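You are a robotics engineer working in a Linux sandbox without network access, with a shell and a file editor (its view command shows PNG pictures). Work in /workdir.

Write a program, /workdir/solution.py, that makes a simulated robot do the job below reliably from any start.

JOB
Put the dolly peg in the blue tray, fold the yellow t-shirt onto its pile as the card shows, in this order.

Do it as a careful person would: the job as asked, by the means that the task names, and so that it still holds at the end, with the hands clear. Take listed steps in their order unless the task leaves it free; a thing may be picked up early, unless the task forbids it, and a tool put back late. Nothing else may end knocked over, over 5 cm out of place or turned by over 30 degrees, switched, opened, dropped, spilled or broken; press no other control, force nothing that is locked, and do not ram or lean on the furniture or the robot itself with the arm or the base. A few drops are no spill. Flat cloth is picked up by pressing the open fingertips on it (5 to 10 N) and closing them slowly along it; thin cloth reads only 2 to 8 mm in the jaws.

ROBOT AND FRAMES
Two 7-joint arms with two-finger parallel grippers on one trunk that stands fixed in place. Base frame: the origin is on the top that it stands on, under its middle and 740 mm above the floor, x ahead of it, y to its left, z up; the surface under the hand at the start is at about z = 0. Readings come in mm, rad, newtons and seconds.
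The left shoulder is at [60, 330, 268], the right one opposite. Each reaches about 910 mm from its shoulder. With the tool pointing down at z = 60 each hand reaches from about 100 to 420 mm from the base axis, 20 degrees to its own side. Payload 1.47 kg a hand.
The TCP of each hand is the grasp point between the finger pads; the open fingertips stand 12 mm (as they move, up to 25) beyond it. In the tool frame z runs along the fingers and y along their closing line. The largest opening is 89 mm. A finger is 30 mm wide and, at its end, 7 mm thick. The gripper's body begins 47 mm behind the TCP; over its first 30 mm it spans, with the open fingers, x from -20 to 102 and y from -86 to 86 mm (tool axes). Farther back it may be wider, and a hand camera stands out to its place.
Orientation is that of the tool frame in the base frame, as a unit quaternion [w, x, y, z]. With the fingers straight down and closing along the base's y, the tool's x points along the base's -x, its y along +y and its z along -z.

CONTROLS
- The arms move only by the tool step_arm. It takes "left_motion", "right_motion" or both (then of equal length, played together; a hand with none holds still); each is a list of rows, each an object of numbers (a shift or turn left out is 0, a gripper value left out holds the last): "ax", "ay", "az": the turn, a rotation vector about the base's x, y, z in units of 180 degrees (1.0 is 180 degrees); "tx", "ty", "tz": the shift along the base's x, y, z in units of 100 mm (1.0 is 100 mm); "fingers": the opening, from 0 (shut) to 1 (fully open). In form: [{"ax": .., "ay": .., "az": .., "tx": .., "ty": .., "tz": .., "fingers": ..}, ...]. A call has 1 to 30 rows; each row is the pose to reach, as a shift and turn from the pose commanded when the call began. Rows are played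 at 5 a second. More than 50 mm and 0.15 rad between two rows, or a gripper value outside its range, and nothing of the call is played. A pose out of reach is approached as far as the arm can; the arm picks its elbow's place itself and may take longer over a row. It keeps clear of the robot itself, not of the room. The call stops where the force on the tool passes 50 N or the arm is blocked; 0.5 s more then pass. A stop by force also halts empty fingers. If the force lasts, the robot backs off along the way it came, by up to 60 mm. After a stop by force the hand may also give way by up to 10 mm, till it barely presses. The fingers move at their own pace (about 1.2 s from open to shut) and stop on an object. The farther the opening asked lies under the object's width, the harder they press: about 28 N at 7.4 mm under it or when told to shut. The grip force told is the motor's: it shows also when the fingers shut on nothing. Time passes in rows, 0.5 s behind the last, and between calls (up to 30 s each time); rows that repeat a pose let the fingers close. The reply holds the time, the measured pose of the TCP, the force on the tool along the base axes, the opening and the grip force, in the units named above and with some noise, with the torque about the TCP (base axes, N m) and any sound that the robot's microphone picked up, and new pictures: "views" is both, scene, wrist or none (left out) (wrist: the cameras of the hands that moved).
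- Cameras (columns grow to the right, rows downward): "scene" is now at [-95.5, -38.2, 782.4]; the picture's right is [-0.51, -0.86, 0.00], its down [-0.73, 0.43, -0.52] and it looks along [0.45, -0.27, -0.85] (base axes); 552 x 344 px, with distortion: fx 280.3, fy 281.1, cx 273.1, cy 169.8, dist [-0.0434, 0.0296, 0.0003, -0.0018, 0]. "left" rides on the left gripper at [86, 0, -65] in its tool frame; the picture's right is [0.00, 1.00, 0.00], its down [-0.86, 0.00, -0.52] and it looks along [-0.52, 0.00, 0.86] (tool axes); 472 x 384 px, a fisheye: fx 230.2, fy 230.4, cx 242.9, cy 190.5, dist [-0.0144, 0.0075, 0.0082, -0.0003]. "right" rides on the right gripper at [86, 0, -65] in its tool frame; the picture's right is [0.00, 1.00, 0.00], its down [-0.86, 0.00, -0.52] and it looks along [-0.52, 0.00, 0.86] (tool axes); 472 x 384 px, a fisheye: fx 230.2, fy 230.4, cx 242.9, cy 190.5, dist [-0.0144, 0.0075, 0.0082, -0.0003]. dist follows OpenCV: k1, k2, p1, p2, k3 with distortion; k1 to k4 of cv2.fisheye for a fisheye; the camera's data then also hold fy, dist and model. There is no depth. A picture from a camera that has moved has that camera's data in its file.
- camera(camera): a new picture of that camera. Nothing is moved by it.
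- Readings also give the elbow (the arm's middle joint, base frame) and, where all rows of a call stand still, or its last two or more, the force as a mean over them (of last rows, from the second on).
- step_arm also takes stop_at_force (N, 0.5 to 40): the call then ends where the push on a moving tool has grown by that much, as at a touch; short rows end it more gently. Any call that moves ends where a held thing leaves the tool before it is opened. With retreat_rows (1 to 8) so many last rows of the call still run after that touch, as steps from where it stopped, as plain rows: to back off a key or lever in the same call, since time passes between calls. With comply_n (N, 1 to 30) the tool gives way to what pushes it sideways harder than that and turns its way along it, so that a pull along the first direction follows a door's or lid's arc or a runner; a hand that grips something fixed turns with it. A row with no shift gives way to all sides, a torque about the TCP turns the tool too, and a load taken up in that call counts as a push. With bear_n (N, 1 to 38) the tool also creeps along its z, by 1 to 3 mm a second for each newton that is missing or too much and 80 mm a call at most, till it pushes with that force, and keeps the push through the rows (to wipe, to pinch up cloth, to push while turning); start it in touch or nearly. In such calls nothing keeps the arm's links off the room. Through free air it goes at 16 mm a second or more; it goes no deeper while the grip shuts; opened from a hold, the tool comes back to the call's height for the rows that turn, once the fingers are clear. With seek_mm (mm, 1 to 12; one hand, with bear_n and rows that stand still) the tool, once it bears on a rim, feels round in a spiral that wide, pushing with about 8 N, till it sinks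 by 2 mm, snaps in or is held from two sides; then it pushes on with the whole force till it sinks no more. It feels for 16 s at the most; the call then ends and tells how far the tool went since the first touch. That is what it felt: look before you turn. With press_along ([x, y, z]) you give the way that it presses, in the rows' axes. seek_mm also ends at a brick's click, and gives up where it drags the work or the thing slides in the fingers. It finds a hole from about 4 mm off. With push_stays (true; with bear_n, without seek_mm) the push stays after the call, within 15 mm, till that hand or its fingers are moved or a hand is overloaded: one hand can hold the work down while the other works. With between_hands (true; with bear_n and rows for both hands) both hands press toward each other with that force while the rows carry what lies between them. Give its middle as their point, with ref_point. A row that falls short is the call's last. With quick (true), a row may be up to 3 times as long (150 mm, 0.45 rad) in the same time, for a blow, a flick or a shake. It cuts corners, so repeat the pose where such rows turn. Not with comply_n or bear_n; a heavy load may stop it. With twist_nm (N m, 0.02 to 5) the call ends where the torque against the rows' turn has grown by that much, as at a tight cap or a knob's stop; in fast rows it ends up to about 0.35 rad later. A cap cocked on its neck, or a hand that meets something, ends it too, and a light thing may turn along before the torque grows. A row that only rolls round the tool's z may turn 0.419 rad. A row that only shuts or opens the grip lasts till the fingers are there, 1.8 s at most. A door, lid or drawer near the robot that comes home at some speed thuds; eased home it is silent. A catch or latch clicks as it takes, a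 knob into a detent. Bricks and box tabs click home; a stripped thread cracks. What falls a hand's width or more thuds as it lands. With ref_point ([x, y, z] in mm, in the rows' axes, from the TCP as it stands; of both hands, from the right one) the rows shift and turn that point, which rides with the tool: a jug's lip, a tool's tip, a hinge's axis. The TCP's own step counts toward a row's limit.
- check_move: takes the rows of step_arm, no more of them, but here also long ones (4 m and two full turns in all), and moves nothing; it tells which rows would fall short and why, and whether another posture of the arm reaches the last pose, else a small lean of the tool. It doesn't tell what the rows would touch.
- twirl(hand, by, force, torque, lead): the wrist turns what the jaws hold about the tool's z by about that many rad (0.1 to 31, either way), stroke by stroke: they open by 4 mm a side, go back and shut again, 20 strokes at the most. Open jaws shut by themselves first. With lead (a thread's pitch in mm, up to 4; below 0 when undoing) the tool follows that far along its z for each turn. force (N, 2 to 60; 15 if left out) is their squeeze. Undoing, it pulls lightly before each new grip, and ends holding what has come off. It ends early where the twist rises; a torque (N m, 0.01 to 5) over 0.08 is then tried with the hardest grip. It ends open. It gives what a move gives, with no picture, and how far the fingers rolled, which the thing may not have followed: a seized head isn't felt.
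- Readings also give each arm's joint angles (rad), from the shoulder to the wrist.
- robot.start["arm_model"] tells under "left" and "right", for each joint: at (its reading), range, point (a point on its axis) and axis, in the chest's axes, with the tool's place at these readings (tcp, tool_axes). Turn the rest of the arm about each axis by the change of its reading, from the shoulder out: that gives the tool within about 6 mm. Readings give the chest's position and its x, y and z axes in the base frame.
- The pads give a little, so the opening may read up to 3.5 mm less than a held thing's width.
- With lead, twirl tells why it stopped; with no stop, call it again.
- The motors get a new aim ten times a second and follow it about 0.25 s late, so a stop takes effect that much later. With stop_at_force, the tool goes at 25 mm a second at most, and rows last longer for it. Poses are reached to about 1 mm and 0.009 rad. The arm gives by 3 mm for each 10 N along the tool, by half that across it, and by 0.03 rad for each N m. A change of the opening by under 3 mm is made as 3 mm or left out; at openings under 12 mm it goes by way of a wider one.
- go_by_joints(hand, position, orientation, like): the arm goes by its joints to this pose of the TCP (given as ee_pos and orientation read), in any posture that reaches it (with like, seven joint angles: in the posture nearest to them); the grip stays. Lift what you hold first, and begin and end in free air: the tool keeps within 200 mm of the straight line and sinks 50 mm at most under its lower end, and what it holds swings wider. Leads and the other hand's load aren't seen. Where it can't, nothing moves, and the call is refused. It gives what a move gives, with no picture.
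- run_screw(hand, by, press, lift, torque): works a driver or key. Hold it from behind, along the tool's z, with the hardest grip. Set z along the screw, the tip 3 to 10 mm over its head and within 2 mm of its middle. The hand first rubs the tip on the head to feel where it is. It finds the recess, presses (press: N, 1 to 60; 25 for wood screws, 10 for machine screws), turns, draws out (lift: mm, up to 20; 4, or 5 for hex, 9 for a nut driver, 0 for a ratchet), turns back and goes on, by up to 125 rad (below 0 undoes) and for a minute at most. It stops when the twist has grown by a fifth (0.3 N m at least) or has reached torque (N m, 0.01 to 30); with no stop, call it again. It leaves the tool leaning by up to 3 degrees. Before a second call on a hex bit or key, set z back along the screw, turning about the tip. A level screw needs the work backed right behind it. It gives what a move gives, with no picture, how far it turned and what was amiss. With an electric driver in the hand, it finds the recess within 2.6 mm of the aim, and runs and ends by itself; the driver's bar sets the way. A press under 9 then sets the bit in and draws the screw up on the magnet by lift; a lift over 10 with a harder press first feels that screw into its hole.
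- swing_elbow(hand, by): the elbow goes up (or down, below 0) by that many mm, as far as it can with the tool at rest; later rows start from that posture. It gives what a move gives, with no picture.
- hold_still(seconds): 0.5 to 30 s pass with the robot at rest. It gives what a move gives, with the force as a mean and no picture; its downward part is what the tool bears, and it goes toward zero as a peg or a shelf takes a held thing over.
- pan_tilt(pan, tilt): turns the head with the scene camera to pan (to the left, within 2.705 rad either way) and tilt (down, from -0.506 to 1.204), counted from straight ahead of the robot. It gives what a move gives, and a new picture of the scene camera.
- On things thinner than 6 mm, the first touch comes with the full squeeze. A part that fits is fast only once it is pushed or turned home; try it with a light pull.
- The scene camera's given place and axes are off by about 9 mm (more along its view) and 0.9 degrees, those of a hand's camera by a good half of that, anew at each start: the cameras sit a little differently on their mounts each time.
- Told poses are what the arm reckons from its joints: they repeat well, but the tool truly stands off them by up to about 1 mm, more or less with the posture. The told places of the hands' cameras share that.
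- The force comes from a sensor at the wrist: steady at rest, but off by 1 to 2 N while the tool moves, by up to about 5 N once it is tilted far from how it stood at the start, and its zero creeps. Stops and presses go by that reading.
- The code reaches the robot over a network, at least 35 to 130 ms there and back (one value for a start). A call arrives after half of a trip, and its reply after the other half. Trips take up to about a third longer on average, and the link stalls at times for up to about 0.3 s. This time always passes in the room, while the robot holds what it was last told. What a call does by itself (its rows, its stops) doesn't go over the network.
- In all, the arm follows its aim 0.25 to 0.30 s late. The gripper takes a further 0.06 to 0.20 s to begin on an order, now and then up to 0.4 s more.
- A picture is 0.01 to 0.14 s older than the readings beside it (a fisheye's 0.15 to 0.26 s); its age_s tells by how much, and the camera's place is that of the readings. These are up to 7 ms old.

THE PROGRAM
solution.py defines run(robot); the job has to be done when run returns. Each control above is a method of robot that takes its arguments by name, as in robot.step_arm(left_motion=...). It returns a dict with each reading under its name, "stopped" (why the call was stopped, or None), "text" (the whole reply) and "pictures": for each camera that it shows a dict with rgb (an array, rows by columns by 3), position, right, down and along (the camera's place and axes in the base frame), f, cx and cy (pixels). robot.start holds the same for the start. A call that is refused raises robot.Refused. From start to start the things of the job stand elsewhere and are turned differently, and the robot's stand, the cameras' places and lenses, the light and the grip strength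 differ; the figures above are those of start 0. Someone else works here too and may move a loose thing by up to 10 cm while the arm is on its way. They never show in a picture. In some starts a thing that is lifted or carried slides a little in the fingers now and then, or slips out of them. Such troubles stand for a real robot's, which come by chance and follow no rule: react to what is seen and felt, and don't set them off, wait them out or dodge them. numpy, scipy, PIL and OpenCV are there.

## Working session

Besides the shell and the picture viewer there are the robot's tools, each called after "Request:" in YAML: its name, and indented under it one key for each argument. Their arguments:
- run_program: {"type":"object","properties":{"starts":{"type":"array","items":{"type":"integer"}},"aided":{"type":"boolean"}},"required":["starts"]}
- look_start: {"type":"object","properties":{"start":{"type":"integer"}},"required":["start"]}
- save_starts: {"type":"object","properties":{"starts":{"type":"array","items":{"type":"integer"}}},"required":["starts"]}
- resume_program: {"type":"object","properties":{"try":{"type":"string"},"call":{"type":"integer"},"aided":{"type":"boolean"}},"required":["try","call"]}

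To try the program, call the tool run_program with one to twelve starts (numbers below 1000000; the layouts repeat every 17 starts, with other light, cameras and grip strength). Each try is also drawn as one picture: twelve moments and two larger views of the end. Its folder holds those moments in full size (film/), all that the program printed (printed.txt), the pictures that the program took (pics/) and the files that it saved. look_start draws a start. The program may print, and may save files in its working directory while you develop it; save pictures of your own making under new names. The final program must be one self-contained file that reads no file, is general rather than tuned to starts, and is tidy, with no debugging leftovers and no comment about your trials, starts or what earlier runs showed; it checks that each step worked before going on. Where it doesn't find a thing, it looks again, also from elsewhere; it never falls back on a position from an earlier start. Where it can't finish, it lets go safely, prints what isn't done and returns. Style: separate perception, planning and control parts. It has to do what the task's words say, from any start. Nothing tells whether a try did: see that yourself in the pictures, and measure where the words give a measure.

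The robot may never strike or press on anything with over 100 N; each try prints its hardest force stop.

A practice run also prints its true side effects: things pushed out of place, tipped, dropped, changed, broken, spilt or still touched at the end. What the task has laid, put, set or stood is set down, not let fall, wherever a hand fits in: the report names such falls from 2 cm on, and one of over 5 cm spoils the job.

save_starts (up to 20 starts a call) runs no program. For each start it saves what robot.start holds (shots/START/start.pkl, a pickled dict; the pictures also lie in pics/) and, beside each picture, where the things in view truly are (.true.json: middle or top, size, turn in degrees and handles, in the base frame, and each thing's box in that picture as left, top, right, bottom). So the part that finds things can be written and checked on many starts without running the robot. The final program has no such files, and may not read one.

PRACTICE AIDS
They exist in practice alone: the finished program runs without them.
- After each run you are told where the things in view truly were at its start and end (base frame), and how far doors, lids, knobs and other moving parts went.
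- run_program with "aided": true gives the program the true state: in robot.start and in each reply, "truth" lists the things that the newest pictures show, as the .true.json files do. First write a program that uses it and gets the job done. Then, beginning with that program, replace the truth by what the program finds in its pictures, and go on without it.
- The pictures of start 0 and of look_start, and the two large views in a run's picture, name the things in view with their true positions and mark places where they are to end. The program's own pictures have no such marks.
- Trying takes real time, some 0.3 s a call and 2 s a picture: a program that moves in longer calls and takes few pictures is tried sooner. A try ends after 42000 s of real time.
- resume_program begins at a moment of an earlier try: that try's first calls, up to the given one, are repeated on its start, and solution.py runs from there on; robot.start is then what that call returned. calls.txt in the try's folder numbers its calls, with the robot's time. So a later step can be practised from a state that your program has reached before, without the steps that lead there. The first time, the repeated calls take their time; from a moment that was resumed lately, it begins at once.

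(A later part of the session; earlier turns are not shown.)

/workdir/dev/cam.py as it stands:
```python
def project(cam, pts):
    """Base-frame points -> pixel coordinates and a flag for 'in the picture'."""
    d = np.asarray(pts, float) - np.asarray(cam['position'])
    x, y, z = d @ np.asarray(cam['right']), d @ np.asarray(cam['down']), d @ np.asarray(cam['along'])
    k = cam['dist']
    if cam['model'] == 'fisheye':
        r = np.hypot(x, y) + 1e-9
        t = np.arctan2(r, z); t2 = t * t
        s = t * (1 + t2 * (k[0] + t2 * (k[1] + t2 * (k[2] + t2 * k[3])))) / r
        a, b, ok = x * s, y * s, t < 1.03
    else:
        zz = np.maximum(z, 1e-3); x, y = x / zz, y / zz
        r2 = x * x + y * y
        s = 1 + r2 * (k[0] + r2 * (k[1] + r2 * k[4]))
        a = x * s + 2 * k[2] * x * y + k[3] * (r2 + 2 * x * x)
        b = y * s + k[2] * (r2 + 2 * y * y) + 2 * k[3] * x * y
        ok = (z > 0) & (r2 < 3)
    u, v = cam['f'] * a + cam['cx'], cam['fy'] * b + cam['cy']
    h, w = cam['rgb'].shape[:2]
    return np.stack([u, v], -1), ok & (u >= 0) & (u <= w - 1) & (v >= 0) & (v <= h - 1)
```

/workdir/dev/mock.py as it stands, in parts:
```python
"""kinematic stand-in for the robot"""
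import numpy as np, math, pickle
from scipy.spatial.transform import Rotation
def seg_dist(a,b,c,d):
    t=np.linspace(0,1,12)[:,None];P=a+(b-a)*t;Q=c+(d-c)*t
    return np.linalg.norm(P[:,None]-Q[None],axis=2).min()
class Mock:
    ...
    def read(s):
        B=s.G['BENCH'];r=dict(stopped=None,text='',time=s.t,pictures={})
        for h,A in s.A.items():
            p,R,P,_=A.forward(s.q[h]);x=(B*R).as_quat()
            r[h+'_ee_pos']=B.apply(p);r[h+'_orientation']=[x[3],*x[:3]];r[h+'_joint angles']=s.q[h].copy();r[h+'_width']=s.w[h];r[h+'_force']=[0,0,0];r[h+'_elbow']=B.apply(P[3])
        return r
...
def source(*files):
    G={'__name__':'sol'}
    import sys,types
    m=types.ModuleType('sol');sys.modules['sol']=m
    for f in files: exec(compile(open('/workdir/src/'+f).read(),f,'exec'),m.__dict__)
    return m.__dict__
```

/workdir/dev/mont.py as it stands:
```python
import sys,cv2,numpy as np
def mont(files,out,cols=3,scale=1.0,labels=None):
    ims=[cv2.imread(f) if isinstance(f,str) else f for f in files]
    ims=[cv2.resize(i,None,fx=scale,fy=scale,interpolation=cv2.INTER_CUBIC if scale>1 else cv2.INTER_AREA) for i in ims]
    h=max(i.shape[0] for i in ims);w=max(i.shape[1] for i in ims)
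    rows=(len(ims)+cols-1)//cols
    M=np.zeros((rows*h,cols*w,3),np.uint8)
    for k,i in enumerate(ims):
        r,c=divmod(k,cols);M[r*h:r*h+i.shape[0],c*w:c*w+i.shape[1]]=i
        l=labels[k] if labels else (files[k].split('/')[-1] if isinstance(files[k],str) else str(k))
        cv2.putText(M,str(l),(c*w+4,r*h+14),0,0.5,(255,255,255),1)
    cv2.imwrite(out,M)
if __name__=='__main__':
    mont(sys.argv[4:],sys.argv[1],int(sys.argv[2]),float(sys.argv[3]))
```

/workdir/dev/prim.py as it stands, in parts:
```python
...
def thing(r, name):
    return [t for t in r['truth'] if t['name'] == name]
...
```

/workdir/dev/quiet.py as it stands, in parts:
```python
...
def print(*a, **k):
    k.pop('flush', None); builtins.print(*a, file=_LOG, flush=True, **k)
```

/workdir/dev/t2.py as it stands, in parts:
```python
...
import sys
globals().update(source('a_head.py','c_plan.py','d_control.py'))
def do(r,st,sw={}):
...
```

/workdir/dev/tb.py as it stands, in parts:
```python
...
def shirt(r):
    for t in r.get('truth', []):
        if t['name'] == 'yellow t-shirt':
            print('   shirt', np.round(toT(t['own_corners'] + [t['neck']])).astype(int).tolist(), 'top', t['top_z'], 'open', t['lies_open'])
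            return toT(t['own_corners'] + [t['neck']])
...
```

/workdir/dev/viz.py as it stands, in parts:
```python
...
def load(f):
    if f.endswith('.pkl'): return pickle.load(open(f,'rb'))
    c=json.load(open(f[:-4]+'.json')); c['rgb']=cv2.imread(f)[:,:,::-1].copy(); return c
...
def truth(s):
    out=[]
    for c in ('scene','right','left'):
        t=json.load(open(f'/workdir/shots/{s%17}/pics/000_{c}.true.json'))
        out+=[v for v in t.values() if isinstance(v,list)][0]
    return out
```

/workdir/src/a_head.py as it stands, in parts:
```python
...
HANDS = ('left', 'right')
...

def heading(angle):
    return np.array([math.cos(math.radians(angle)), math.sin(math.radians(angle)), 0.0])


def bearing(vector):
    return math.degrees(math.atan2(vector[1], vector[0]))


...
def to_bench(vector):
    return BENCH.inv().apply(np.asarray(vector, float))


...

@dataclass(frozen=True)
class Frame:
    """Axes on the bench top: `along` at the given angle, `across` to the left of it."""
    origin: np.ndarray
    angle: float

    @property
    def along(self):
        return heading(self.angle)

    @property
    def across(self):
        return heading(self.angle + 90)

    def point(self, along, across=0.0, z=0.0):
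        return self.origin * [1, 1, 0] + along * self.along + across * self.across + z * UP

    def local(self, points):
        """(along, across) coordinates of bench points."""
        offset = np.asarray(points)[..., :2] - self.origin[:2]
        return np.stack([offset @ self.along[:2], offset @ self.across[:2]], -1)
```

View /workdir/dev/m1.png

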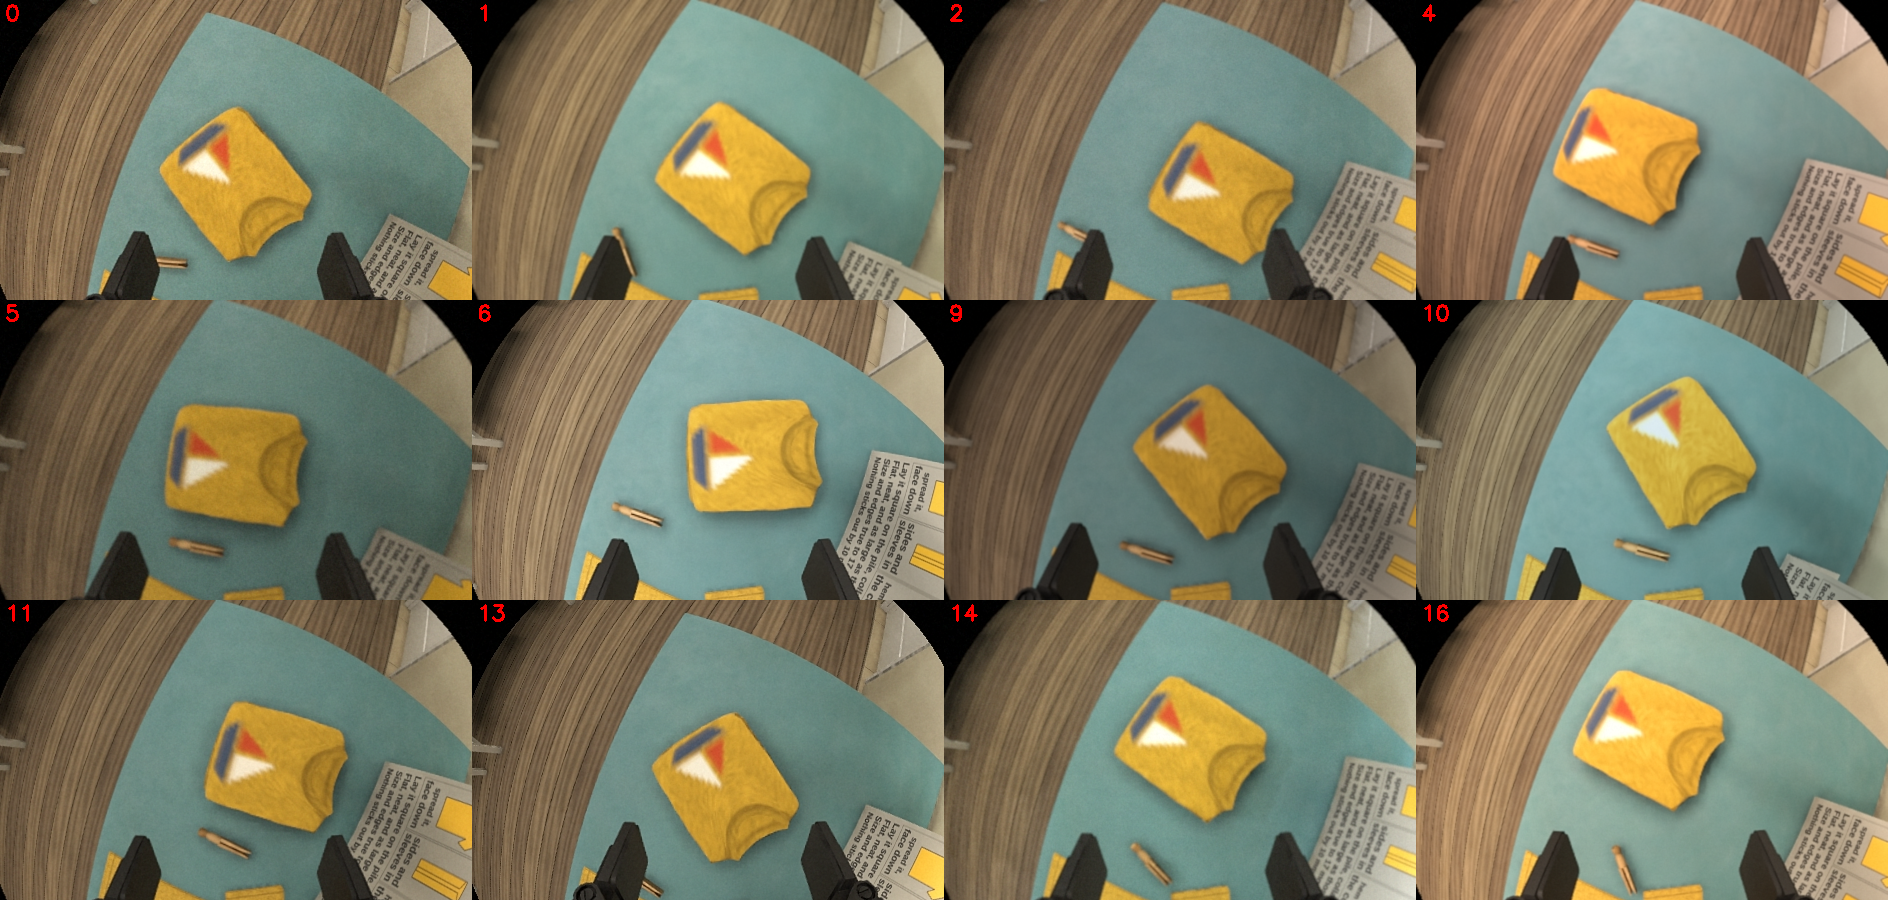

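```bash
cd /workdir/src; python3 - <<'EOF'
s=open('a_head.py').read()
s=s.replace("import numpy as np\nfrom scipy.spatial.transform import Rotation","import numpy as np\nfrom scipy.ndimage import gaussian_filter1d\nfrom scipy.optimize import least_squares\nfrom scipy.spatial import cKDTree\nfrom scipy.spatial.transform import Rotation")
s=s.replace("def heading(angle):","class NotSeen(Trouble):\n    \"\"\"A thing could not be made out in a picture.\"\"\"\n\n\ndef heading(angle):")
s+='''

@dataclass(frozen=True)
class Box:
    """A rectangular thing. Its frame stands in the middle of one short edge and points along it."""
    frame: Frame
    length: float
    width: float
    top: float = 0.0

    @property
    def middle(self):
        return self.frame.point(self.length / 2)

    @property
    def corners(self):
        return np.array([self.frame.point(along * self.length, across * self.width)
                         for along, across in ((0, -0.5), (1, -0.5), (1, 0.5), (0, 0.5))])

    def distance(self, points):
        """How far bench points lie outside the rectangle (below 0: inside)."""
        excess = np.abs(self.frame.local(points) - [self.length / 2, 0]) - [self.length / 2, self.width / 2]
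        return np.linalg.norm(np.maximum(excess, 0), axis=-1) + np.minimum(excess.max(-1), 0)


@dataclass(frozen=True)
class Shirt:
    """The spread shirt. Its frame stands in the middle of the hem and points to the collar."""
    frame: Frame
    length: float
    width: float
    shoulder: float      # how far from the hem the shoulder lies, at the line where the side is folded


@dataclass(frozen=True)
class HalfFolded:
    """The shirt with one side folded in. Its frame stands at the hem end of that fold and runs along it."""
    frame: Frame
    hem_corner: np.ndarray
    sleeve_tip: np.ndarray
'''
open('a_head.py','w').write(s)
EOF
cat > b_percept.py <<'EOF'


# ================================================================ perception

MAP_ORIGIN = np.array([-50.0, -250.0])    # the top views cover the bench at 1 mm to a pixel
MAP_SIZE = (1250, 700)
MOUNT_ERROR = np.array([5, 5, 5, 0.01, 0.01, 0.01])    # how far a camera may sit off its told place (mm, rad)
CLOTH_TOP = 2.0


def disc(radius):
    return cv2.getStructuringElement(cv2.MORPH_ELLIPSE, (2 * radius + 1,) * 2)


def grown(mask, by):
    return cv2.dilate(mask.astype(np.uint8), disc(by)) > 0


def opened(mask, by):
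    return cv2.morphologyEx(mask.astype(np.uint8), cv2.MORPH_OPEN, disc(by)) > 0


def closed(mask, by):
    return cv2.morphologyEx(mask.astype(np.uint8), cv2.MORPH_CLOSE, disc(by)) > 0


def area(outline):
    return cv2.contourArea(outline.astype(np.float32))


def centre_of(outline):
    moments = cv2.moments(outline.astype(np.float32))
    return np.array([moments['m10'], moments['m01'], 0]) / moments['m00']


def normals_of(outline):
    tangents = np.roll(outline, -4, 0) - np.roll(outline, 4, 0)
    return tangents[:, ::-1] * [-1, 1] / (np.linalg.norm(tangents, axis=1, keepdims=True) + 1e-9)


class Picture:
    """A picture of a hand's fisheye camera; `mount` corrects the camera's told place and axes."""

    def __init__(self, shot, mount):
        self.shot = shot
        told = to_bench([shot['right'], shot['down'], shot['along']])
        self.position = to_bench(shot['position']) + mount[:3] @ told
        self.axes = Rotation.from_rotvec(mount[3:]).as_matrix() @ told

    def rays(self, points, z):
        """Directions, in the camera's axes, to these points at the height z."""
        return (np.insert(points[..., :2], 2, z, axis=-1) - self.position) @ self.axes.T

    def ground(self, rays, z):
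        """Where rays meet the height z."""
        ways = rays @ self.axes
        return self.position[:2] + ways[..., :2] * (z - self.position[2]) / ways[..., 2:]

    def colours(self, points, z):
        """Colours of the points at the height z; black where they are out of view."""
        rays, shot = self.rays(points, z), self.shot
        off_axis = np.hypot(rays[..., 0], rays[..., 1]) + 1e-9
        angle = np.arctan2(off_axis, rays[..., 2])
        scale = angle * np.polyval([*shot['dist'][::-1], 1], angle ** 2) / off_axis
        columns = np.where(angle < 1.02, shot['f'] * rays[..., 0] * scale + shot['cx'], -9)
        rows = shot['fy'] * rays[..., 1] * scale + shot['cy']
        smooth = cv2.GaussianBlur(shot['rgb'].astype(np.float32), (0, 0), 0.6)
        return cv2.remap(smooth, columns.astype(np.float32), rows.astype(np.float32), cv2.INTER_LINEAR)


class TopView:
    """A picture laid out on the plane at the height z, and sorted by colour."""

    def __init__(self, picture, z):
        self.picture, self.z = picture, z
        grid = np.stack(np.meshgrid(*map(np.arange, MAP_SIZE)), -1) + MAP_ORIGIN
        colours = picture.colours(grid, z) + 1
        red, green, blue = colours.transpose(2, 0, 1)
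        teal = (green > 1.12 * red) & (blue > 0.85 * green) & (blue < 1.1 * green) & (green > 50)
        if teal.sum() < 3000:
            raise NotSeen('the bench is not in view')
        bench = np.median(colours[teal], axis=0)
        red, green, blue = (colours / bench).transpose(2, 0, 1)
        self.lit = colours.max(-1) > 0.42 * bench[1]
        self.yellowness = (green - blue) / (green + blue) * self.lit
        self.warmth = (red - green) / (red + green) * self.lit
        self.bench = self.lit & (np.abs(self.yellowness) < 0.07) & (np.abs(self.warmth) < 0.06)
        self.yellow = opened((self.yellowness > 0.3) & (self.warmth > 0.1), 3)
        self.cloth = grown(self.yellow, 5) & (self.yellowness > 0.2)

    @staticmethod
    def outlines(mask, least):
        """Outlines of the mask's patches with at least this area, the largest first."""
        contours = cv2.findContours(mask.astype(np.uint8), cv2.RETR_EXTERNAL, cv2.CHAIN_APPROX_NONE)[0]
        return [gaussian_filter1d(contour[:, 0] + MAP_ORIGIN, 1.5, axis=0, mode='wrap')
                for contour in sorted(contours, key=cv2.contourArea, reverse=True) if cv2.contourArea(contour) >= least]

    @staticmethod
    def region(outline):
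        mask = np.zeros(MAP_SIZE[::-1], np.uint8)
        return cv2.fillPoly(mask, [np.rint(outline[:, :2] - MAP_ORIGIN).astype(np.int32)], 1) > 0

    @staticmethod
    def at(mask, points):
        cells = np.clip(np.rint(points[..., :2] - MAP_ORIGIN).astype(int), 0, np.array(MAP_SIZE) - 1)
        return mask[cells[..., 1], cells[..., 0]]

    def hidden_by(self, box):
        """The part of the view that a box covers."""
        lid = self.picture.ground(self.picture.rays(box.corners, box.top), self.z)
        return grown(self.region(cv2.convexHull(np.vstack([lid, box.corners[:, :2]]).astype(np.float32))[:, 0]), 8)

    def cloth_near(self, place, least, pile=None):
        """Outline of the piece of yellow cloth that is nearest to a place."""
        mask = self.cloth if pile is None else opened(self.cloth & ~self.hidden_by(pile), 3)
        pieces = self.outlines(mask, least)
        if not pieces:
            raise NotSeen('no yellow cloth is in view')
        return min(pieces, key=lambda piece: np.linalg.norm((centre_of(piece) - place)[:2]))

    def free_edges(self, outline):
        """Which of an outline's points border on something that is seen, so that they are true edges."""
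        return self.at(self.lit, outline + 9 * normals_of(outline))

    def whole(self, outline, name):
        if self.free_edges(outline).mean() < 0.95:
            raise NotSeen(f'the {name} is partly hidden')
        return outline

    def print_in(self, outline):
        """Middle of the print on a piece of cloth, or None if it shows none."""
        inside = ~grown(~self.region(outline), 6)
        rows, columns = np.nonzero(opened(inside & self.lit & (self.yellowness < 0.15), 3))
        return np.array([*(MAP_ORIGIN + [columns.mean(), rows.mean()]), 0]) if len(rows) > 800 else None


def fit_mounts(sightings):
    """The cameras' mounting errors that bring several sightings (hand, view, outline) of a flat thing into line."""
    rays = [view.picture.rays(outline[view.at(view.bench, outline + 9 * normals_of(outline))], view.z)
            for _, view, outline in sightings]

    def mounts_of(scaled):
        return dict(zip(HANDS, scaled.reshape(2, 6) * MOUNT_ERROR))

    def misfit(scaled):
        mounts = mounts_of(scaled)
        first, *others = [Picture(view.picture.shot, mounts[hand]).ground(seen, view.z)
                          for (hand, view, _), seen in zip(sightings, rays)]
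        points = np.vstack(others)[::3]
        nearest = cKDTree(first).query(points)[1]
        gaps = np.sum((points - first[nearest]) * normals_of(first)[nearest], axis=1)
        return np.r_[np.arcsinh(gaps) / 3, scaled]

    return mounts_of(least_squares(misfit, np.zeros(12), diff_step=None, max_nfev=40).x)


def fit_edge(along, across):
    """Offset and slope of the straight line through most of these points."""
    if len(along) < 25:
        raise NotSeen('an edge of the cloth is missing')
    return least_squares(lambda line: line[0] + line[1] * along - across, [np.median(across), 0], loss='soft_l1').x


def side_line(frame, outline, side, start, end):
    """The outline's left (1) or right (-1) edge between two stations, as offset and slope in the frame."""
    along, across = frame.local(outline).T
    chosen = (along > start) & (along < end) & (side * normals_of(outline) @ frame.across[:2] > 0.7)
    return fit_edge(along[chosen], across[chosen])


def end_station(frame, outline, side, low, high):
    """Where the outline's front (1) or rear (-1) end lies, between two offsets across the frame."""
    along, across = frame.local(outline).T
    chosen = (across > low) & (across < high) & (side * normals_of(outline) @ frame.along[:2] > 0.5)
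    if chosen.sum() < 5:
        raise NotSeen('an end of the cloth is missing')
    return float(np.median(along[chosen]))


def fit_box(outline, angle, top=0.0, straight=(0.1, 0.85)):
    """The rectangle that fits an outline which points roughly at this angle; its sides are straight in the given part."""
    frame = Frame(centre_of(outline), angle)
    for _ in range(3):
        along = frame.local(outline)[:, 0]
        stations = along.min() + np.ptp(along) * np.array(straight)
        left, right = (side_line(frame, outline, side, *stations) for side in (1, -1))
        width = left[0] - right[0] + (left[1] - right[1]) * stations.mean()
        frame = Frame(frame.point(0, (left[0] + right[0]) / 2), frame.angle + math.degrees((left[1] + right[1]) / 2))
    rear = end_station(frame, outline, -1, -0.4 * width, 0.4 * width)
    return Box(Frame(frame.point(rear), frame.angle), frame.local(outline)[:, 0].max() - rear, width, top)


def enclosing_box(outline, top):
    (x, y), sides, angle = cv2.minAreaRect(outline.astype(np.float32))
    angle += 90 * (sides[1] > sides[0])
    return Box(Frame(np.array([x, y, 0]) - max(sides) / 2 * heading(angle), angle), max(sides), min(sides), top)


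def find_tray(picture):
    view = TopView(picture, 22)
    for outline in view.outlines(opened(closed((view.yellowness < -0.11) & (view.warmth < 0.03), 4), 5), 7000):
        tray = enclosing_box(outline, 30)
        if 120 < tray.length < 200 and 80 < tray.width < 140:
            return tray
    raise NotSeen('the blue tray is not in view')


def find_peg(picture, z=8.0):
    """The one patch of bare wood that has the size of a dolly peg."""
    view = TopView(picture, z)
    wood = opened(closed((view.warmth > 0.12) & ~view.cloth, 3), 3)
    pegs = [enclosing_box(outline, z + 8) for outline in view.outlines(wood, 700)]
    pegs = [peg for peg in pegs if 80 < peg.length < 120 and 9 < peg.width < 27]
    if not pegs:
        raise NotSeen('the dolly peg is not in view')
    return min(pegs, key=lambda peg: abs(peg.length - 100) + abs(peg.width - 16))


def find_spread_outline(view):
    pieces = view.outlines(view.cloth, 90000)
    if not pieces:
        raise NotSeen('the spread shirt is not in view')
    return pieces[0]


def find_shirt(picture, fold_line):
    """The spread shirt, face up."""
    view = TopView(picture, CLOTH_TOP)
    outline = view.whole(find_spread_outline(view), 'shirt')
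    mark = view.print_in(outline)
    if mark is None:
        raise NotSeen('the shirt shows no print')
    body = fit_box(outline, bearing(mark - centre_of(outline)), straight=(0.05, 0.5))
    return Shirt(body.frame, body.length, body.width, end_station(body.frame, outline, 1, fold_line, fold_line + 24))


def find_printed(picture, z, near=None):
    """A folded shirt that lies collar side up at the height z, and the middle of its print."""
    view = TopView(picture, z)
    pieces = [(piece, view.print_in(piece)) for piece in view.outlines(closed(view.cloth, 3), 15000) if area(piece) < 70000]
    pieces = [(piece, mark) for piece, mark in pieces if mark is not None]
    if not pieces:
        raise NotSeen('the pile is not in view')
    piece, mark = pieces[0] if near is None else min(pieces, key=lambda found: np.linalg.norm(found[1] - near))
    return fit_box(piece, bearing(centre_of(piece) - mark), z), mark
EOF
cd ../dev; cat > t.py <<'EOF'
from viz import *
import mock
G=mock.source('a_head.py','b_percept.py'); globals().update({k:v for k,v in G.items() if not k.startswith('__')})
Z=np.zeros(6)
ims=[]
for s in (0,1,2,4,5,6,9,10,11,13,14,16):
    L=lambda n:Picture(load(f'../runs/009_start{s}/{n}.pkl'),Z)
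    tr={t['name']:t for t in truth(s)[::-1]}
    t0=time.time()
    o=[]
    def tryit(f):
        try: return f()
        except Trouble as e: return str(e)
    def B(b): return b if isinstance(b,str) else '%s a%.1f L%.0f W%.0f'%(b.middle[:2].round(),b.frame.angle%360,b.length,b.width)
    sh=tryit(lambda:find_shirt(L('shirt'),90))
    print(s,'shirt',sh if isinstance(sh,str) else (sh.frame.origin[:2].round(1),round(sh.frame.angle,1),round(sh.length),round(sh.width),round(sh.shoulder)),'%.1fs'%(time.time()-t0))
    print('   peg',to_bench(tr['dolly peg']['centre'])[:2].round(),(tr['dolly peg']['yaw']+45)%180,'|',B(tryit(lambda:find_peg(L('shirt')))),'|',B(tryit(lambda:find_peg(L('peg')))))
    print('   tray',to_bench(tr['blue tray']['centre'])[:2].round(),(tr['blue tray']['yaw']+45)%180,'|',B(tryit(lambda:find_tray(L('shirt')))),'|',B(tryit(lambda:find_tray(L('tray')))))
    p=[t for t in truth(s) if 'folded' in t['name'] and t['centre'][2]>20]
    print('   pile',(to_bench(p[0]['centre'])[:2].round(),p[0]['yaw']+135) if p else None,'|',B(tryit(lambda:find_printed(L('shirt'),35)[0])),'|',B(tryit(lambda:find_printed(L('pile'),35)[0])))
EOF
python3 t.py
```

```text
0 shirt (array([447.8, 315.3]), -90.3, 441, 328, 417) 0.2s
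   peg [706. 202.] 114.0 | [702. 203.] a115.6 L100 W23 | [703. 203.] a114.1 L99 W19
   tray [133. 158.] 154.0 | [135. 160.] a64.4 L156 W110 | [129. 159.] a64.2 L152 W100
   pile (array([892., 133.]), 243.0) | the pile is not in view | the pile is not in view
1 shirt (array([497.5, 314. ]), -90.1, 447, 331, 423) 0.1s
   peg [717. 228.] 43.0 | [716. 228.] a42.7 L103 W23 | [715. 228.] a44.0 L99 W19
   tray [267. 225.] 175.0 | [263. 223.] a85.1 L150 W103 | [267. 224.] a84.8 L152 W103
   pile None | the pile is not in view | the pile is not in view
2 shirt (array([497., 308.]), -90.0, 431, 320, 407) 0.2s
   peg [728. 278.] 94.0 | [718. 273.] a92.5 L98 W25 | [726. 274.] a95.4 L96 W18
   tray [200.  98.] 175.0 | [206.  97.] a84.4 L152 W106 | [199. 100.] a84.9 L151 W98
   pile (array([912.,  59.]), 265.0) | the pile is not in view | the pile is not in view
4 shirt (array([498.9, 312.9]), -89.9, 440, 328, 417) 0.1s
   peg [748. 192.] 99.0 | [747. 192.] a99.5 L99 W26 | [747. 193.] a99.9 L99 W18
   tray [170. 130.] 6.0 | [175. 128.] a96.3 L148 W112 | [168. 128.] a96.7 L153 W100
   pile None | the pile is not in view | the pile is not in view
5 shirt (array([492.4, 317. ]), -90.1, 449, 332, 425) 0.2s
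   peg [769. 151.] 105.0 | [763. 154.] a106.2 L102 W26 | [762. 153.] a105.3 L104 W19
   tray [192.  98.] 178.0 | [184.  99.] a87.4 L157 W114 | [184.  99.] a88.1 L161 W104
   pile None | [912. 156.] a287.5 L220 W187 | the pile is not in view
6 shirt (array([505.4, 317. ]), -89.4, 446, 333, 423) 0.1s
   peg [789. 242.] 98.0 | the dolly peg is not in view | [795. 244.] a99.5 L99 W18
   tray [169. 117.] 32.0 | [179. 117.] a122.4 L149 W113 | [174. 115.] a122.9 L154 W104
   pile (array([969.,  94.]), 298.0) | [973. 107.] a300.1 L228 W181 | the pile is not in view
9 shirt (array([495.3, 324.3]), -89.8, 440, 329, 417) 0.1s
   peg [753. 138.] 99.0 | [749. 151.] a98.7 L100 W26 | [749. 148.] a100.1 L101 W18
   tray [163. 117.] 26.0 | [165. 126.] a116.3 L148 W113 | [160. 125.] a115.9 L152 W102
   pile (array([945., 100.]), 246.0) | the pile is not in view | the pile is not in view
10 shirt (array([500.5, 313. ]), -90.0, 446, 333, 423) 0.1s
   peg [787. 111.] 99.0 | [791. 109.] a98.1 L102 W26 | [789. 106.] a100.0 L104 W18
   tray [209. 133.] 5.0 | [209. 128.] a94.6 L152 W112 | [209. 128.] a94.9 L157 W102
   pile None | the pile is not in view | the pile is not in view
11 shirt (array([494.8, 314.4]), -89.8, 440, 327, 415) 0.1s
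   peg [795. 111.] 89.0 | the dolly peg is not in view | [792. 114.] a90.0 L99 W19
   tray [166.  90.] 171.0 | [166.  89.] a80.5 L155 W110 | [163.  91.] a80.5 L156 W100
   pile (array([956.,  81.]), 278.0) | the pile is not in view | the pile is not in view
13 shirt (array([459.4, 315.6]), -89.8, 434, 322, 410) 0.2s
   peg [660. 188.] 80.0 | [666. 194.] a80.5 L98 W23 | [671. 194.] a78.7 L95 W17
   tray [150. 184.] 162.0 | [171. 186.] a72.6 L148 W106 | [158. 187.] a72.9 L146 W97
   pile (array([890., 112.]), 238.0) | the pile is not in view | the pile is not in view
14 shirt (array([494.9, 313. ]), -90.1, 441, 327, 416) 0.1s
   peg [745. 125.] 66.0 | the dolly peg is not in view | [742. 125.] a65.8 L101 W21
   tray [195. 119.] 168.0 | [192. 117.] a76.8 L157 W108 | [192. 117.] a77.3 L156 W100
   pile None | the pile is not in view | the pile is not in view
16 shirt (array([498.8, 318. ]), -90.1, 440, 327, 416) 0.2s
   peg [730. 118.] 43.0 | [728. 123.] a43.9 L101 W26 | [730. 122.] a44.2 L101 W22
   tray [180. 103.] 173.0 | [183. 107.] a82.5 L153 W109 | [180. 107.] a83.2 L154 W100
   pile None | the pile is not in view | the pile is not in view
```

```bash
cd /workdir/dev; cat > pv.py <<'EOF'
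from viz import *
import mock
G=mock.source('a_head.py','b_percept.py'); globals().update({k:v for k,v in G.items() if not k.startswith('__')})
Z=np.zeros(6)
def B(b): return b if isinstance(b,str) else '%s a%.1f L%.0f W%.0f'%(b.middle[:2].round(),b.frame.angle%360,b.length,b.width)
def tryit(f):
    try: return f()
    except Trouble as e: return str(e)
def show(pic,z,X=(-50,1200),Y=(-250,450),masks=None,polys=(),pts=()):
    grid=np.stack(np.meshgrid(*map(np.arange,MAP_SIZE)),-1)+MAP_ORIGIN
    im=pic.colours(grid,z).clip(0,255).astype('u1')[:,:,::-1].copy()
    for m,c in masks or []:
        cv2.drawContours(im,cv2.findContours(m.astype('u1'),cv2.RETR_LIST,cv2.CHAIN_APPROX_NONE)[0],-1,c,1)
    for p in polys: cv2.polylines(im,[np.rint(np.asarray(p)[:,:2]-MAP_ORIGIN).astype('i4')],True,(255,0,255),1)
    for p in pts: cv2.circle(im,tuple(int(v) for v in np.rint(np.asarray(p)[:2]-MAP_ORIGIN)),4,(0,0,255),1)
    return im[Y[0]+250:Y[1]+250,X[0]+50:X[1]+50][::-1].copy()
EOF
cat > t.py <<'EOF'
from pv import *
ims=[]
for s in (0,4,10):
    p=Picture(load(f'../runs/009_start{s}/pile.pkl'),Z); v=TopView(p,35)
    ims.append(show(p,35,(650,1150),(-100,400),[(v.cloth,(0,0,255)),(v.bench,(255,0,0))]))
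for s in (6,11,14):
    p=Picture(load(f'../runs/009_start{s}/shirt.pkl'),Z); v=TopView(p,8)
    ims.append(show(p,8,(600,1100),(-100,400),[(v.cloth,(0,0,255)),(v.warmth>.12,(255,0,0))]))
mont(ims,'m1.png',3)
EOF
python3 t.py
```

```text
(no output)
```

View /workdir/dev/m1.png

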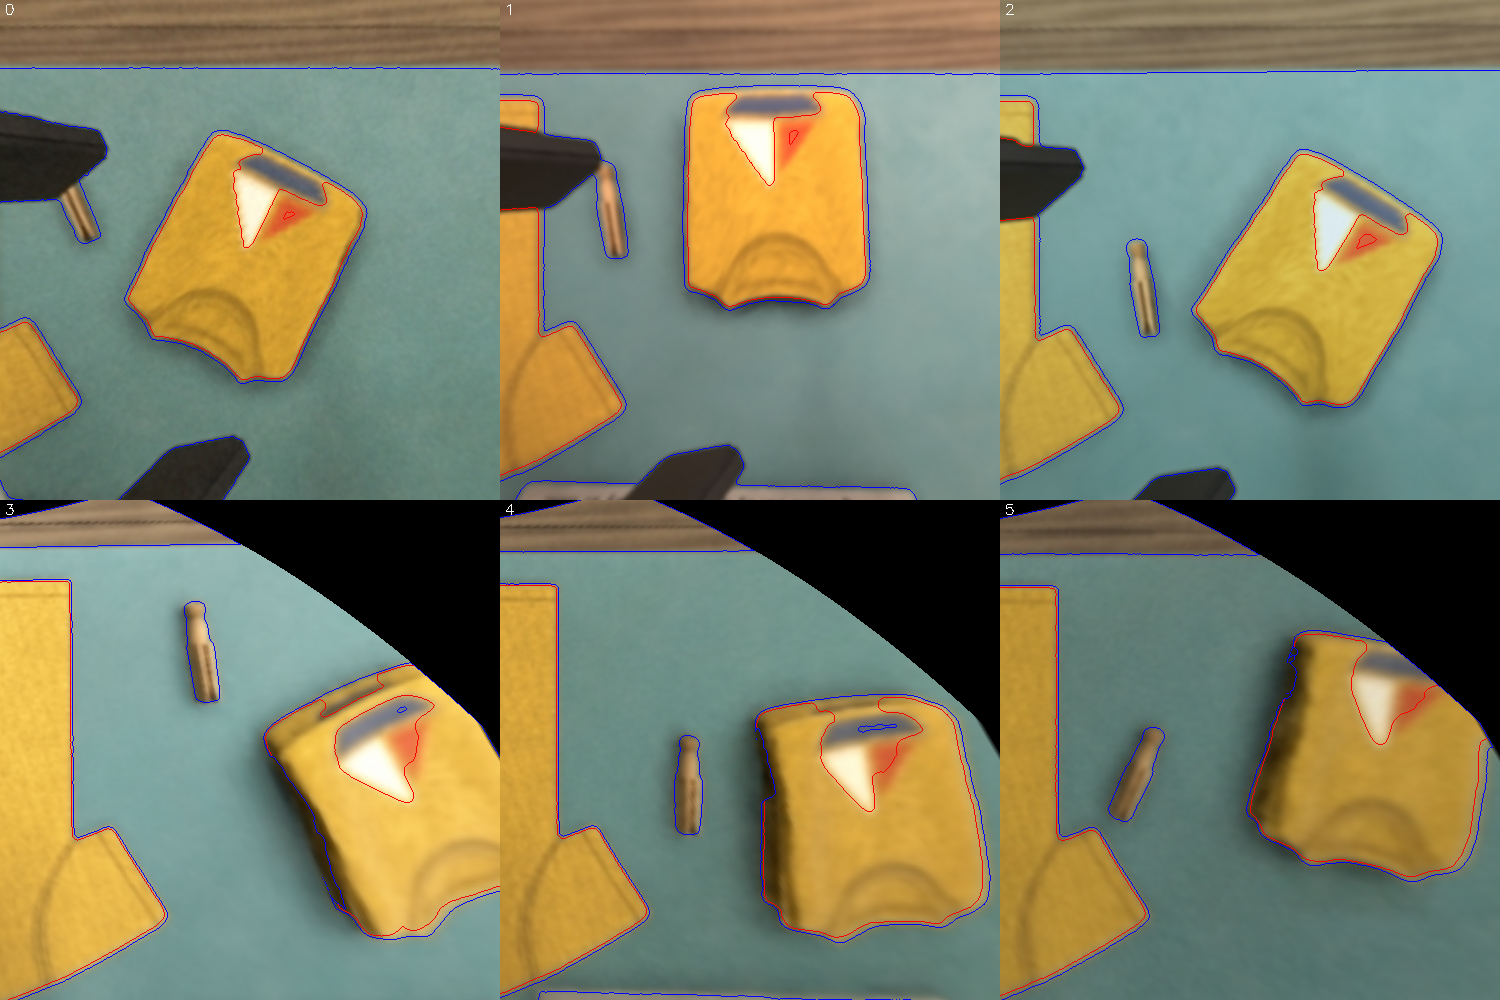

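```bash
cd /workdir/src; python3 - <<'EOF'
s=open('b_percept.py').read()
s=s.replace("(self.yellowness > 0.2)","(self.yellowness > 0.16)")
s=s.replace("9 < peg.width < 27","9 < peg.width < 33")
s=s.replace("opened(inside & self.lit & (self.yellowness < 0.15), 3)","opened(inside & self.lit & ~self.bench & (self.yellowness < 0.12), 4)")
s=s.replace("""    def hidden_by(self, box):""","""    def hull(self, points):
        \"\"\"The convex outline round these points.\"\"\"
        return self.outlines(self.region(cv2.convexHull(points[:, :2].astype(np.float32))[:, 0]), 0)[0]

    def hidden_by(self, box):""")
s=s.replace("grown(self.region(cv2.convexHull(np.vstack([lid, box.corners[:, :2]]).astype(np.float32))[:, 0]), 8)","grown(self.region(self.hull(np.vstack([lid, box.corners[:, :2]]))), 8)")
s=s.replace("""    pieces = [(piece, view.print_in(piece)) for piece in view.outlines(closed(view.cloth, 3), 15000) if area(piece) < 70000]
    pieces = [(piece, mark) for piece, mark in pieces if mark is not None]
""","""    hulls = [view.hull(piece) for piece in view.outlines(view.cloth, 15000) if area(piece) < 70000]
    pieces = [(piece, mark) for piece, mark in zip(hulls, map(view.print_in, hulls)) if mark is not None]
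""")
open('b_percept.py','w').write(s)
EOF
cd ../dev; cat > t.py <<'EOF'
from pv import *
for s in (0,1,2,4,5,6,9,10,11,13,14,16):
    sh={n:load(f'../runs/009_start{s}/{n}.pkl') for n in('shirt','peg','tray','park','pile')}
    t0=time.time(); sg=[]
    for n in('shirt','peg','tray','park'):
        v=TopView(Picture(sh[n],Z),2); o=v.outlines(v.cloth,20000)
        if o: sg.append(('left' if n=='park' else 'right',v,o[0]))
    M=fit_mounts(sg); m=M['right']
    L=lambda n:Picture(sh[n],m)
    tr={t['name']:t for t in truth(s)[::-1]}
    x=tryit(lambda:find_shirt(L('shirt'),90))
    print(s,len(sg),(m*[1,1,1,57,57,57]).round(1),(M['left']*[1,1,1,57,57,57]).round(1),'shirt',x if isinstance(x,str) else (x.frame.origin[:2].round(1),round(x.frame.angle,1),round(x.length),round(x.width),round(x.shoulder)),'%.1fs'%(time.time()-t0))
    p=[t for t in truth(s) if 'folded' in t['name'] and t['centre'][2]>20]
    print('   pile',(to_bench(p[0]['centre'])[:2].round(),p[0]['yaw']+135) if p else None,'|',B(tryit(lambda:find_printed(L('shirt'),35)[0])),'|',B(tryit(lambda:find_printed(L('pile'),35)[0])), '| peg',to_bench(tr['dolly peg']['centre'])[:2].round(),B(tryit(lambda:find_peg(L('peg')))))
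EOF
python3 t.py
```

```text
0 4 [ 2.1  1.7 -4.4  0.3  0.  -0. ] [ 1.3  0.8  1.4  0.2 -0.  -0.2] shirt (array([449.7, 315. ]), -90.3, 450, 333, 426) 0.8s
   pile (array([892., 133.]), 243.0) | [886. 132.] a241.7 L218 W202 | [892. 135.] a243.2 L218 W181 | peg [706. 202.] [704. 201.] a113.2 L100 W20
1 3 [-0.  -0.2  0.4 -0.3 -0.1 -0. ] [0. 0. 0. 0. 0. 0.] shirt (array([498., 317.]), -90.0, 447, 332, 423) 0.6s
   pile None | [913. 106.] a255.7 L216 W202 | [643.  66.] a9.7 L225 W290 | peg [717. 228.] [716. 229.] a44.2 L100 W19
2 3 [  0.    5.6 -11.5  -0.   -0.2  -0.3] [0. 0. 0. 0. 0. 0.] shirt (array([500.3, 312. ]), -90.3, 446, 332, 423) 0.7s
   pile (array([912.,  59.]), 265.0) | [902.  64.] a263.7 L220 W200 | [910.  63.] a264.9 L221 W178 | peg [728. 278.] [727. 275.] a93.8 L100 W18
4 3 [ 0.2  1.8 -3.3  0.2  0.3  0. ] [0. 0. 0. 0. 0. 0.] shirt (array([497.7, 313. ]), -90.2, 446, 332, 423) 0.6s
   pile None | [914. 186.] a267.4 L187 W202 | [922. 201.] a270.8 L216 W178 | peg [748. 192.] [746. 190.] a98.1 L101 W18
5 3 [ 0.  -0.4  0.7 -0.5 -0.1 -0.1] [0. 0. 0. 0. 0. 0.] shirt (array([493., 321.]), -90.0, 447, 332, 422) 0.7s
   pile None | [909. 159.] a288.5 L224 W194 | [931. 156.] a287.2 L219 W181 | peg [769. 151.] [762. 156.] a104.1 L102 W18
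6 3 [-0.4 -1.   1.2  0.1  1.1 -0.4] [0. 0. 0. 0. 0. 0.] shirt (array([499.8, 316.6]), -90.3, 447, 333, 422) 0.6s
   pile (array([969.,  94.]), 298.0) | [950. 104.] a299.9 L231 W184 | [637.  62.] a10.9 L240 W284 | peg [789. 242.] [789. 243.] a98.7 L99 W18
9 3 [-0.1  1.4 -1.9  0.4  0.4 -0.3] [0. 0. 0. 0. 0. 0.] shirt (array([494., 322.]), -90.0, 447, 332, 424) 0.7s
   pile (array([945., 100.]), 246.0) | [928. 108.] a243.2 L217 W204 | [949. 107.] a246.0 L219 W180 | peg [753. 138.] [747. 144.] a98.1 L102 W19
10 3 [-0.3 -1.6  2.4  0.3  0.1 -0.2] [0. 0. 0. 0. 0. 0.] shirt (array([500.1, 310.9]), -90.1, 448, 332, 424) 0.6s
   pile None | [954. 109.] a235.7 L204 W205 | [623.  53.] a11.7 L260 W279 | peg [787. 111.] [787. 105.] a99.5 L103 W18
11 3 [ 0.2  2.1 -3.7  0.1  0.  -0.3] [0. 0. 0. 0. 0. 0.] shirt (array([496.4, 315. ]), -90.1, 448, 332, 424) 0.7s
   pile (array([956.,  81.]), 278.0) | [939.  90.] a277.2 L222 W201 | [953.  87.] a278.8 L219 W178 | peg [795. 111.] [792. 111.] a90.0 L102 W19
13 4 [-1.1  6.2 -9.3  0.1  0.8 -0.1] [-0.3 -1.1  0.1  0.   0.3 -0.3] shirt (array([452.9, 316.8]), -90.1, 448, 333, 425) 0.7s
   pile (array([890., 112.]), 238.0) | [885. 115.] a236.6 L218 W201 | [893. 111.] a238.3 L219 W180 | peg [660. 188.] [663. 190.] a78.7 L100 W18
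14 3 [-0.   2.4 -3.8 -0.  -0.4 -0.2] [0. 0. 0. 0. 0. 0.] shirt (array([499.1, 314.8]), -90.1, 448, 332, 424) 0.7s
   pile None | [951. 140.] a256.9 L206 W208 | [963. 144.] a260.7 L217 W178 | peg [745. 125.] [744. 123.] a65.8 L103 W21
16 3 [ 0.3  1.6 -2.6  0.3 -0.  -0.1] [0. 0. 0. 0. 0. 0.] shirt (array([500.2, 317. ]), -90.2, 447, 332, 424) 0.6s
   pile None | [951. 162.] a268.9 L185 W199 | [966. 174.] a268.0 L218 W179 | peg [730. 118.] [730. 118.] a44.4 L103 W23
```

```bash
cd /workdir/runs; cat 00[78]_*/printed.txt 00[78]_*/log.txt 2>/dev/null | grep -i '>' | cut -c1-200 | sed 's/[0-9.]\+/N/g' | sort | uniq -c | sort -rn | head -20; cat 008_start3/calls.txt | cut -c1-200 | head -40; cat 009_start0/log.txt | head -30 | cut -c1-200
```

```text
      3   File "<frozen runpy>", line N, in _run_module_as_main
      3   File "<frozen runpy>", line N, in _run_code
1 1.8 s step_arm
2 4.7 s go_by_joints
3 7.2 s go_by_joints
4 8.8 s step_arm
5 17.9 s step_arm
6 18.1 s camera
7 18.2 s camera
8 21.0 s step_arm
9 21.2 s camera
10 21.3 s camera
11 24.6 s step_arm
12 27.1 s step_arm
13 28.2 s hold_still
14 28.4 s camera
15 28.6 s camera
16 28.7 s camera
17 31.8 s go_by_joints
18 32.8 s step_arm
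19 39.9 s step_arm
20 40.1 s camera
21 42.8 s step_arm
22 42.9 s camera
23 46.2 s step_arm
24 48.4 s step_arm
25 49.5 s hold_still
26 49.6 s camera
27 49.8 s camera
  jump t=2.9 real=8 l [200 480 250] F[0 0 0] w88.8 q7=-0.48 eY283 | r [640 -44 230] F[0 0 0] w88.8 q7=2.50 eY-125
  jump t=7.1 real=20 l [200 480 250] F[0 0 0] w88.8 q7=-0.48 eY284 | r [475 165 321] F[0 0 0] w88.8 q7=-0.51 eY-207
  jump t=10.1 real=33 l [201 480 250] F[0 0 0] w88.8 q7=-0.48 eY284 | r [880 119 276] F[0 1 0] w88.8 q7=0.06 eY-125
  jump t=13.1 real=43 l [200 480 250] F[0 0 0] w88.8 q7=-0.48 eY284 | r [730 200 190] F[0 0 0] w88.8 q7=-0.86 eY-77
  jump t=16.4 real=54 l [200 480 250] F[0 0 0] w88.8 q7=-0.48 eY283 | r [200 169 200] F[0 0 0] w88.8 q7=0.20 eY-237
  jump t=18.4 real=61 l [200 480 250] F[0 0 0] w88.8 q7=-0.48 eY283 | r [200 170 200] F[0 0 0] w88.8 q7=0.20 eY-237
  jump t=20.1 real=67 l [200 480 250] F[0 0 0] w88.8 q7=-0.48 eY283 | r [475 165 320] F[0 0 0] w88.8 q7=-0.51 eY-207
A
  jump t=21.8 real=71 l [200 480 250] F[0 0 0] w88.8 q7=-0.48 eY283 | r [552 -79 116] F[0 0 0] w88.8 q7=-0.99 eY-224
  jump t=23.9 real=77 l [558 303 116] F[-1  0  0] w88.8 q7=-0.03 eY286 | r [552 -78 116] F[0 0 0] w88.8 q7=-0.99 eY-224
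  step t=25.5 real=82 l [558 303  48] F[-1  0  0] w34.0 q7=-0.03 eY287 | r [551 -78  47] F[0 0 0] w30.4 q7=-0.94 eY-197
  step t=26.9 real=85 l [558 303  48] F[0 0 0] w0.0 q7=-0.03 eY287 | r [551 -78  47] F[0 0 0] w0.0 q7=-0.94 eY-197
  step t=28.2 real=89 l [543 303  47] F[0 0 0] w0.0 q7=-0.03 eY288 | r [543 -72  45] F[0 0 0] w0.0 q7=-1.12 eY-211
  step t=32.7 real=104 l [392 474 336] F[0 0 0] w0.0 q7=0.90 eY331 | r [750 365 340] F[1 0 0] w0.0 q7=-1.95 eY-26
  step t=37.1 real=119 l [294 108  45] F[0 0 0] w0.0 q7=1.63 eY222 | r [653  -5  45] F[0 0 0] w0.0 q7=-2.56 eY-159
  step t=40.3 real=127 l [295 106  94] F[0 0 0] w30.0 q7=1.64 eY231 | r [650 -13  94] F[0 0 0] w30.0 q7=-2.54 eY-175
  jump t=43.5 real=136 l [200 480 249] F[0 0 0] w30.0 q7=-0.48 eY284 | r [650 -12  94] F[0 0 0] w30.0 q7=-2.54 eY-175
  jump t=46.6 real=144 l [200 480 249] F[0 0 0] w30.0 q7=-0.47 eY284 | r [474 165 319] F[0 0 0] w30.0 q7=-0.51 eY-207
B
  jump t=49.3 real=152 l [200 480 249] F[0 0 0] w30.0 q7=-0.47 eY284 | r [682 328 110] F[0 0 0] w30.0 q7=1.16 eY-1
  jump t=50.7 real=156 l [356 327 110] F[0 0 0] w30.0 q7=-0.35 eY292 | r [683 328 110] F[0 0 0] w30.0 q7=1.16 eY-1
  step t=51.7 real=158 l [357 328  46] F[0 0 0] w22.0 q7=-0.35 eY296 | r [682 329  46] F[0 0 1] w26.0 q7=1.16 eY9
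  step t=52.9 real=162 l [356 328  46] F[0 0 0] w0.0 q7=-0.35 eY296 | r [682 329  46] F[0 0 0] w0.0 q7=1.15 eY9
  step t=54.5 real=167 l [357 331  46] F[0 0 0] w0.0 q7=-0.23 eY284 | r [674 296 100] F[1 0 1] w0.0 q7=1.11 eY-31
  step t=57.0 real=175 l [331 231  47] F[0 0 1] w0.0 q7=0.31 eY234 | r [611  63  46] F[0 0 1] w0.0 q7=0.57 eY-151
  step t=59.4 real=183 l [323 209  99] F[0 0 1] w15.9 q7=0.29 eY236 | r [605  43 105] F[1 0 1] w15.9 q7=0.62 eY-194
  jump t=61.3 real=188 l [200 480 250] F[-1  0  0] w15.9 q7=-0.48 eY284 | r [605  43 104] F[1 0 0] w15.9 q7=0.62 eY-193
  jump t=63.4 real=192 l [200 480 250] F[0 0 0] w15.9 q7=-0.48 eY284 | r [474 165 320] F[0 0 0] w15.9 q7=-0.51 eY-207
C 15 0
  jump t=67.9 real=203 l [200 480 250] F[0 0 0] w15.9 q7=-0.48 eY284 | r [300 141 111] F[0 0 0] w15.9 q7=2.63 eY-231
```

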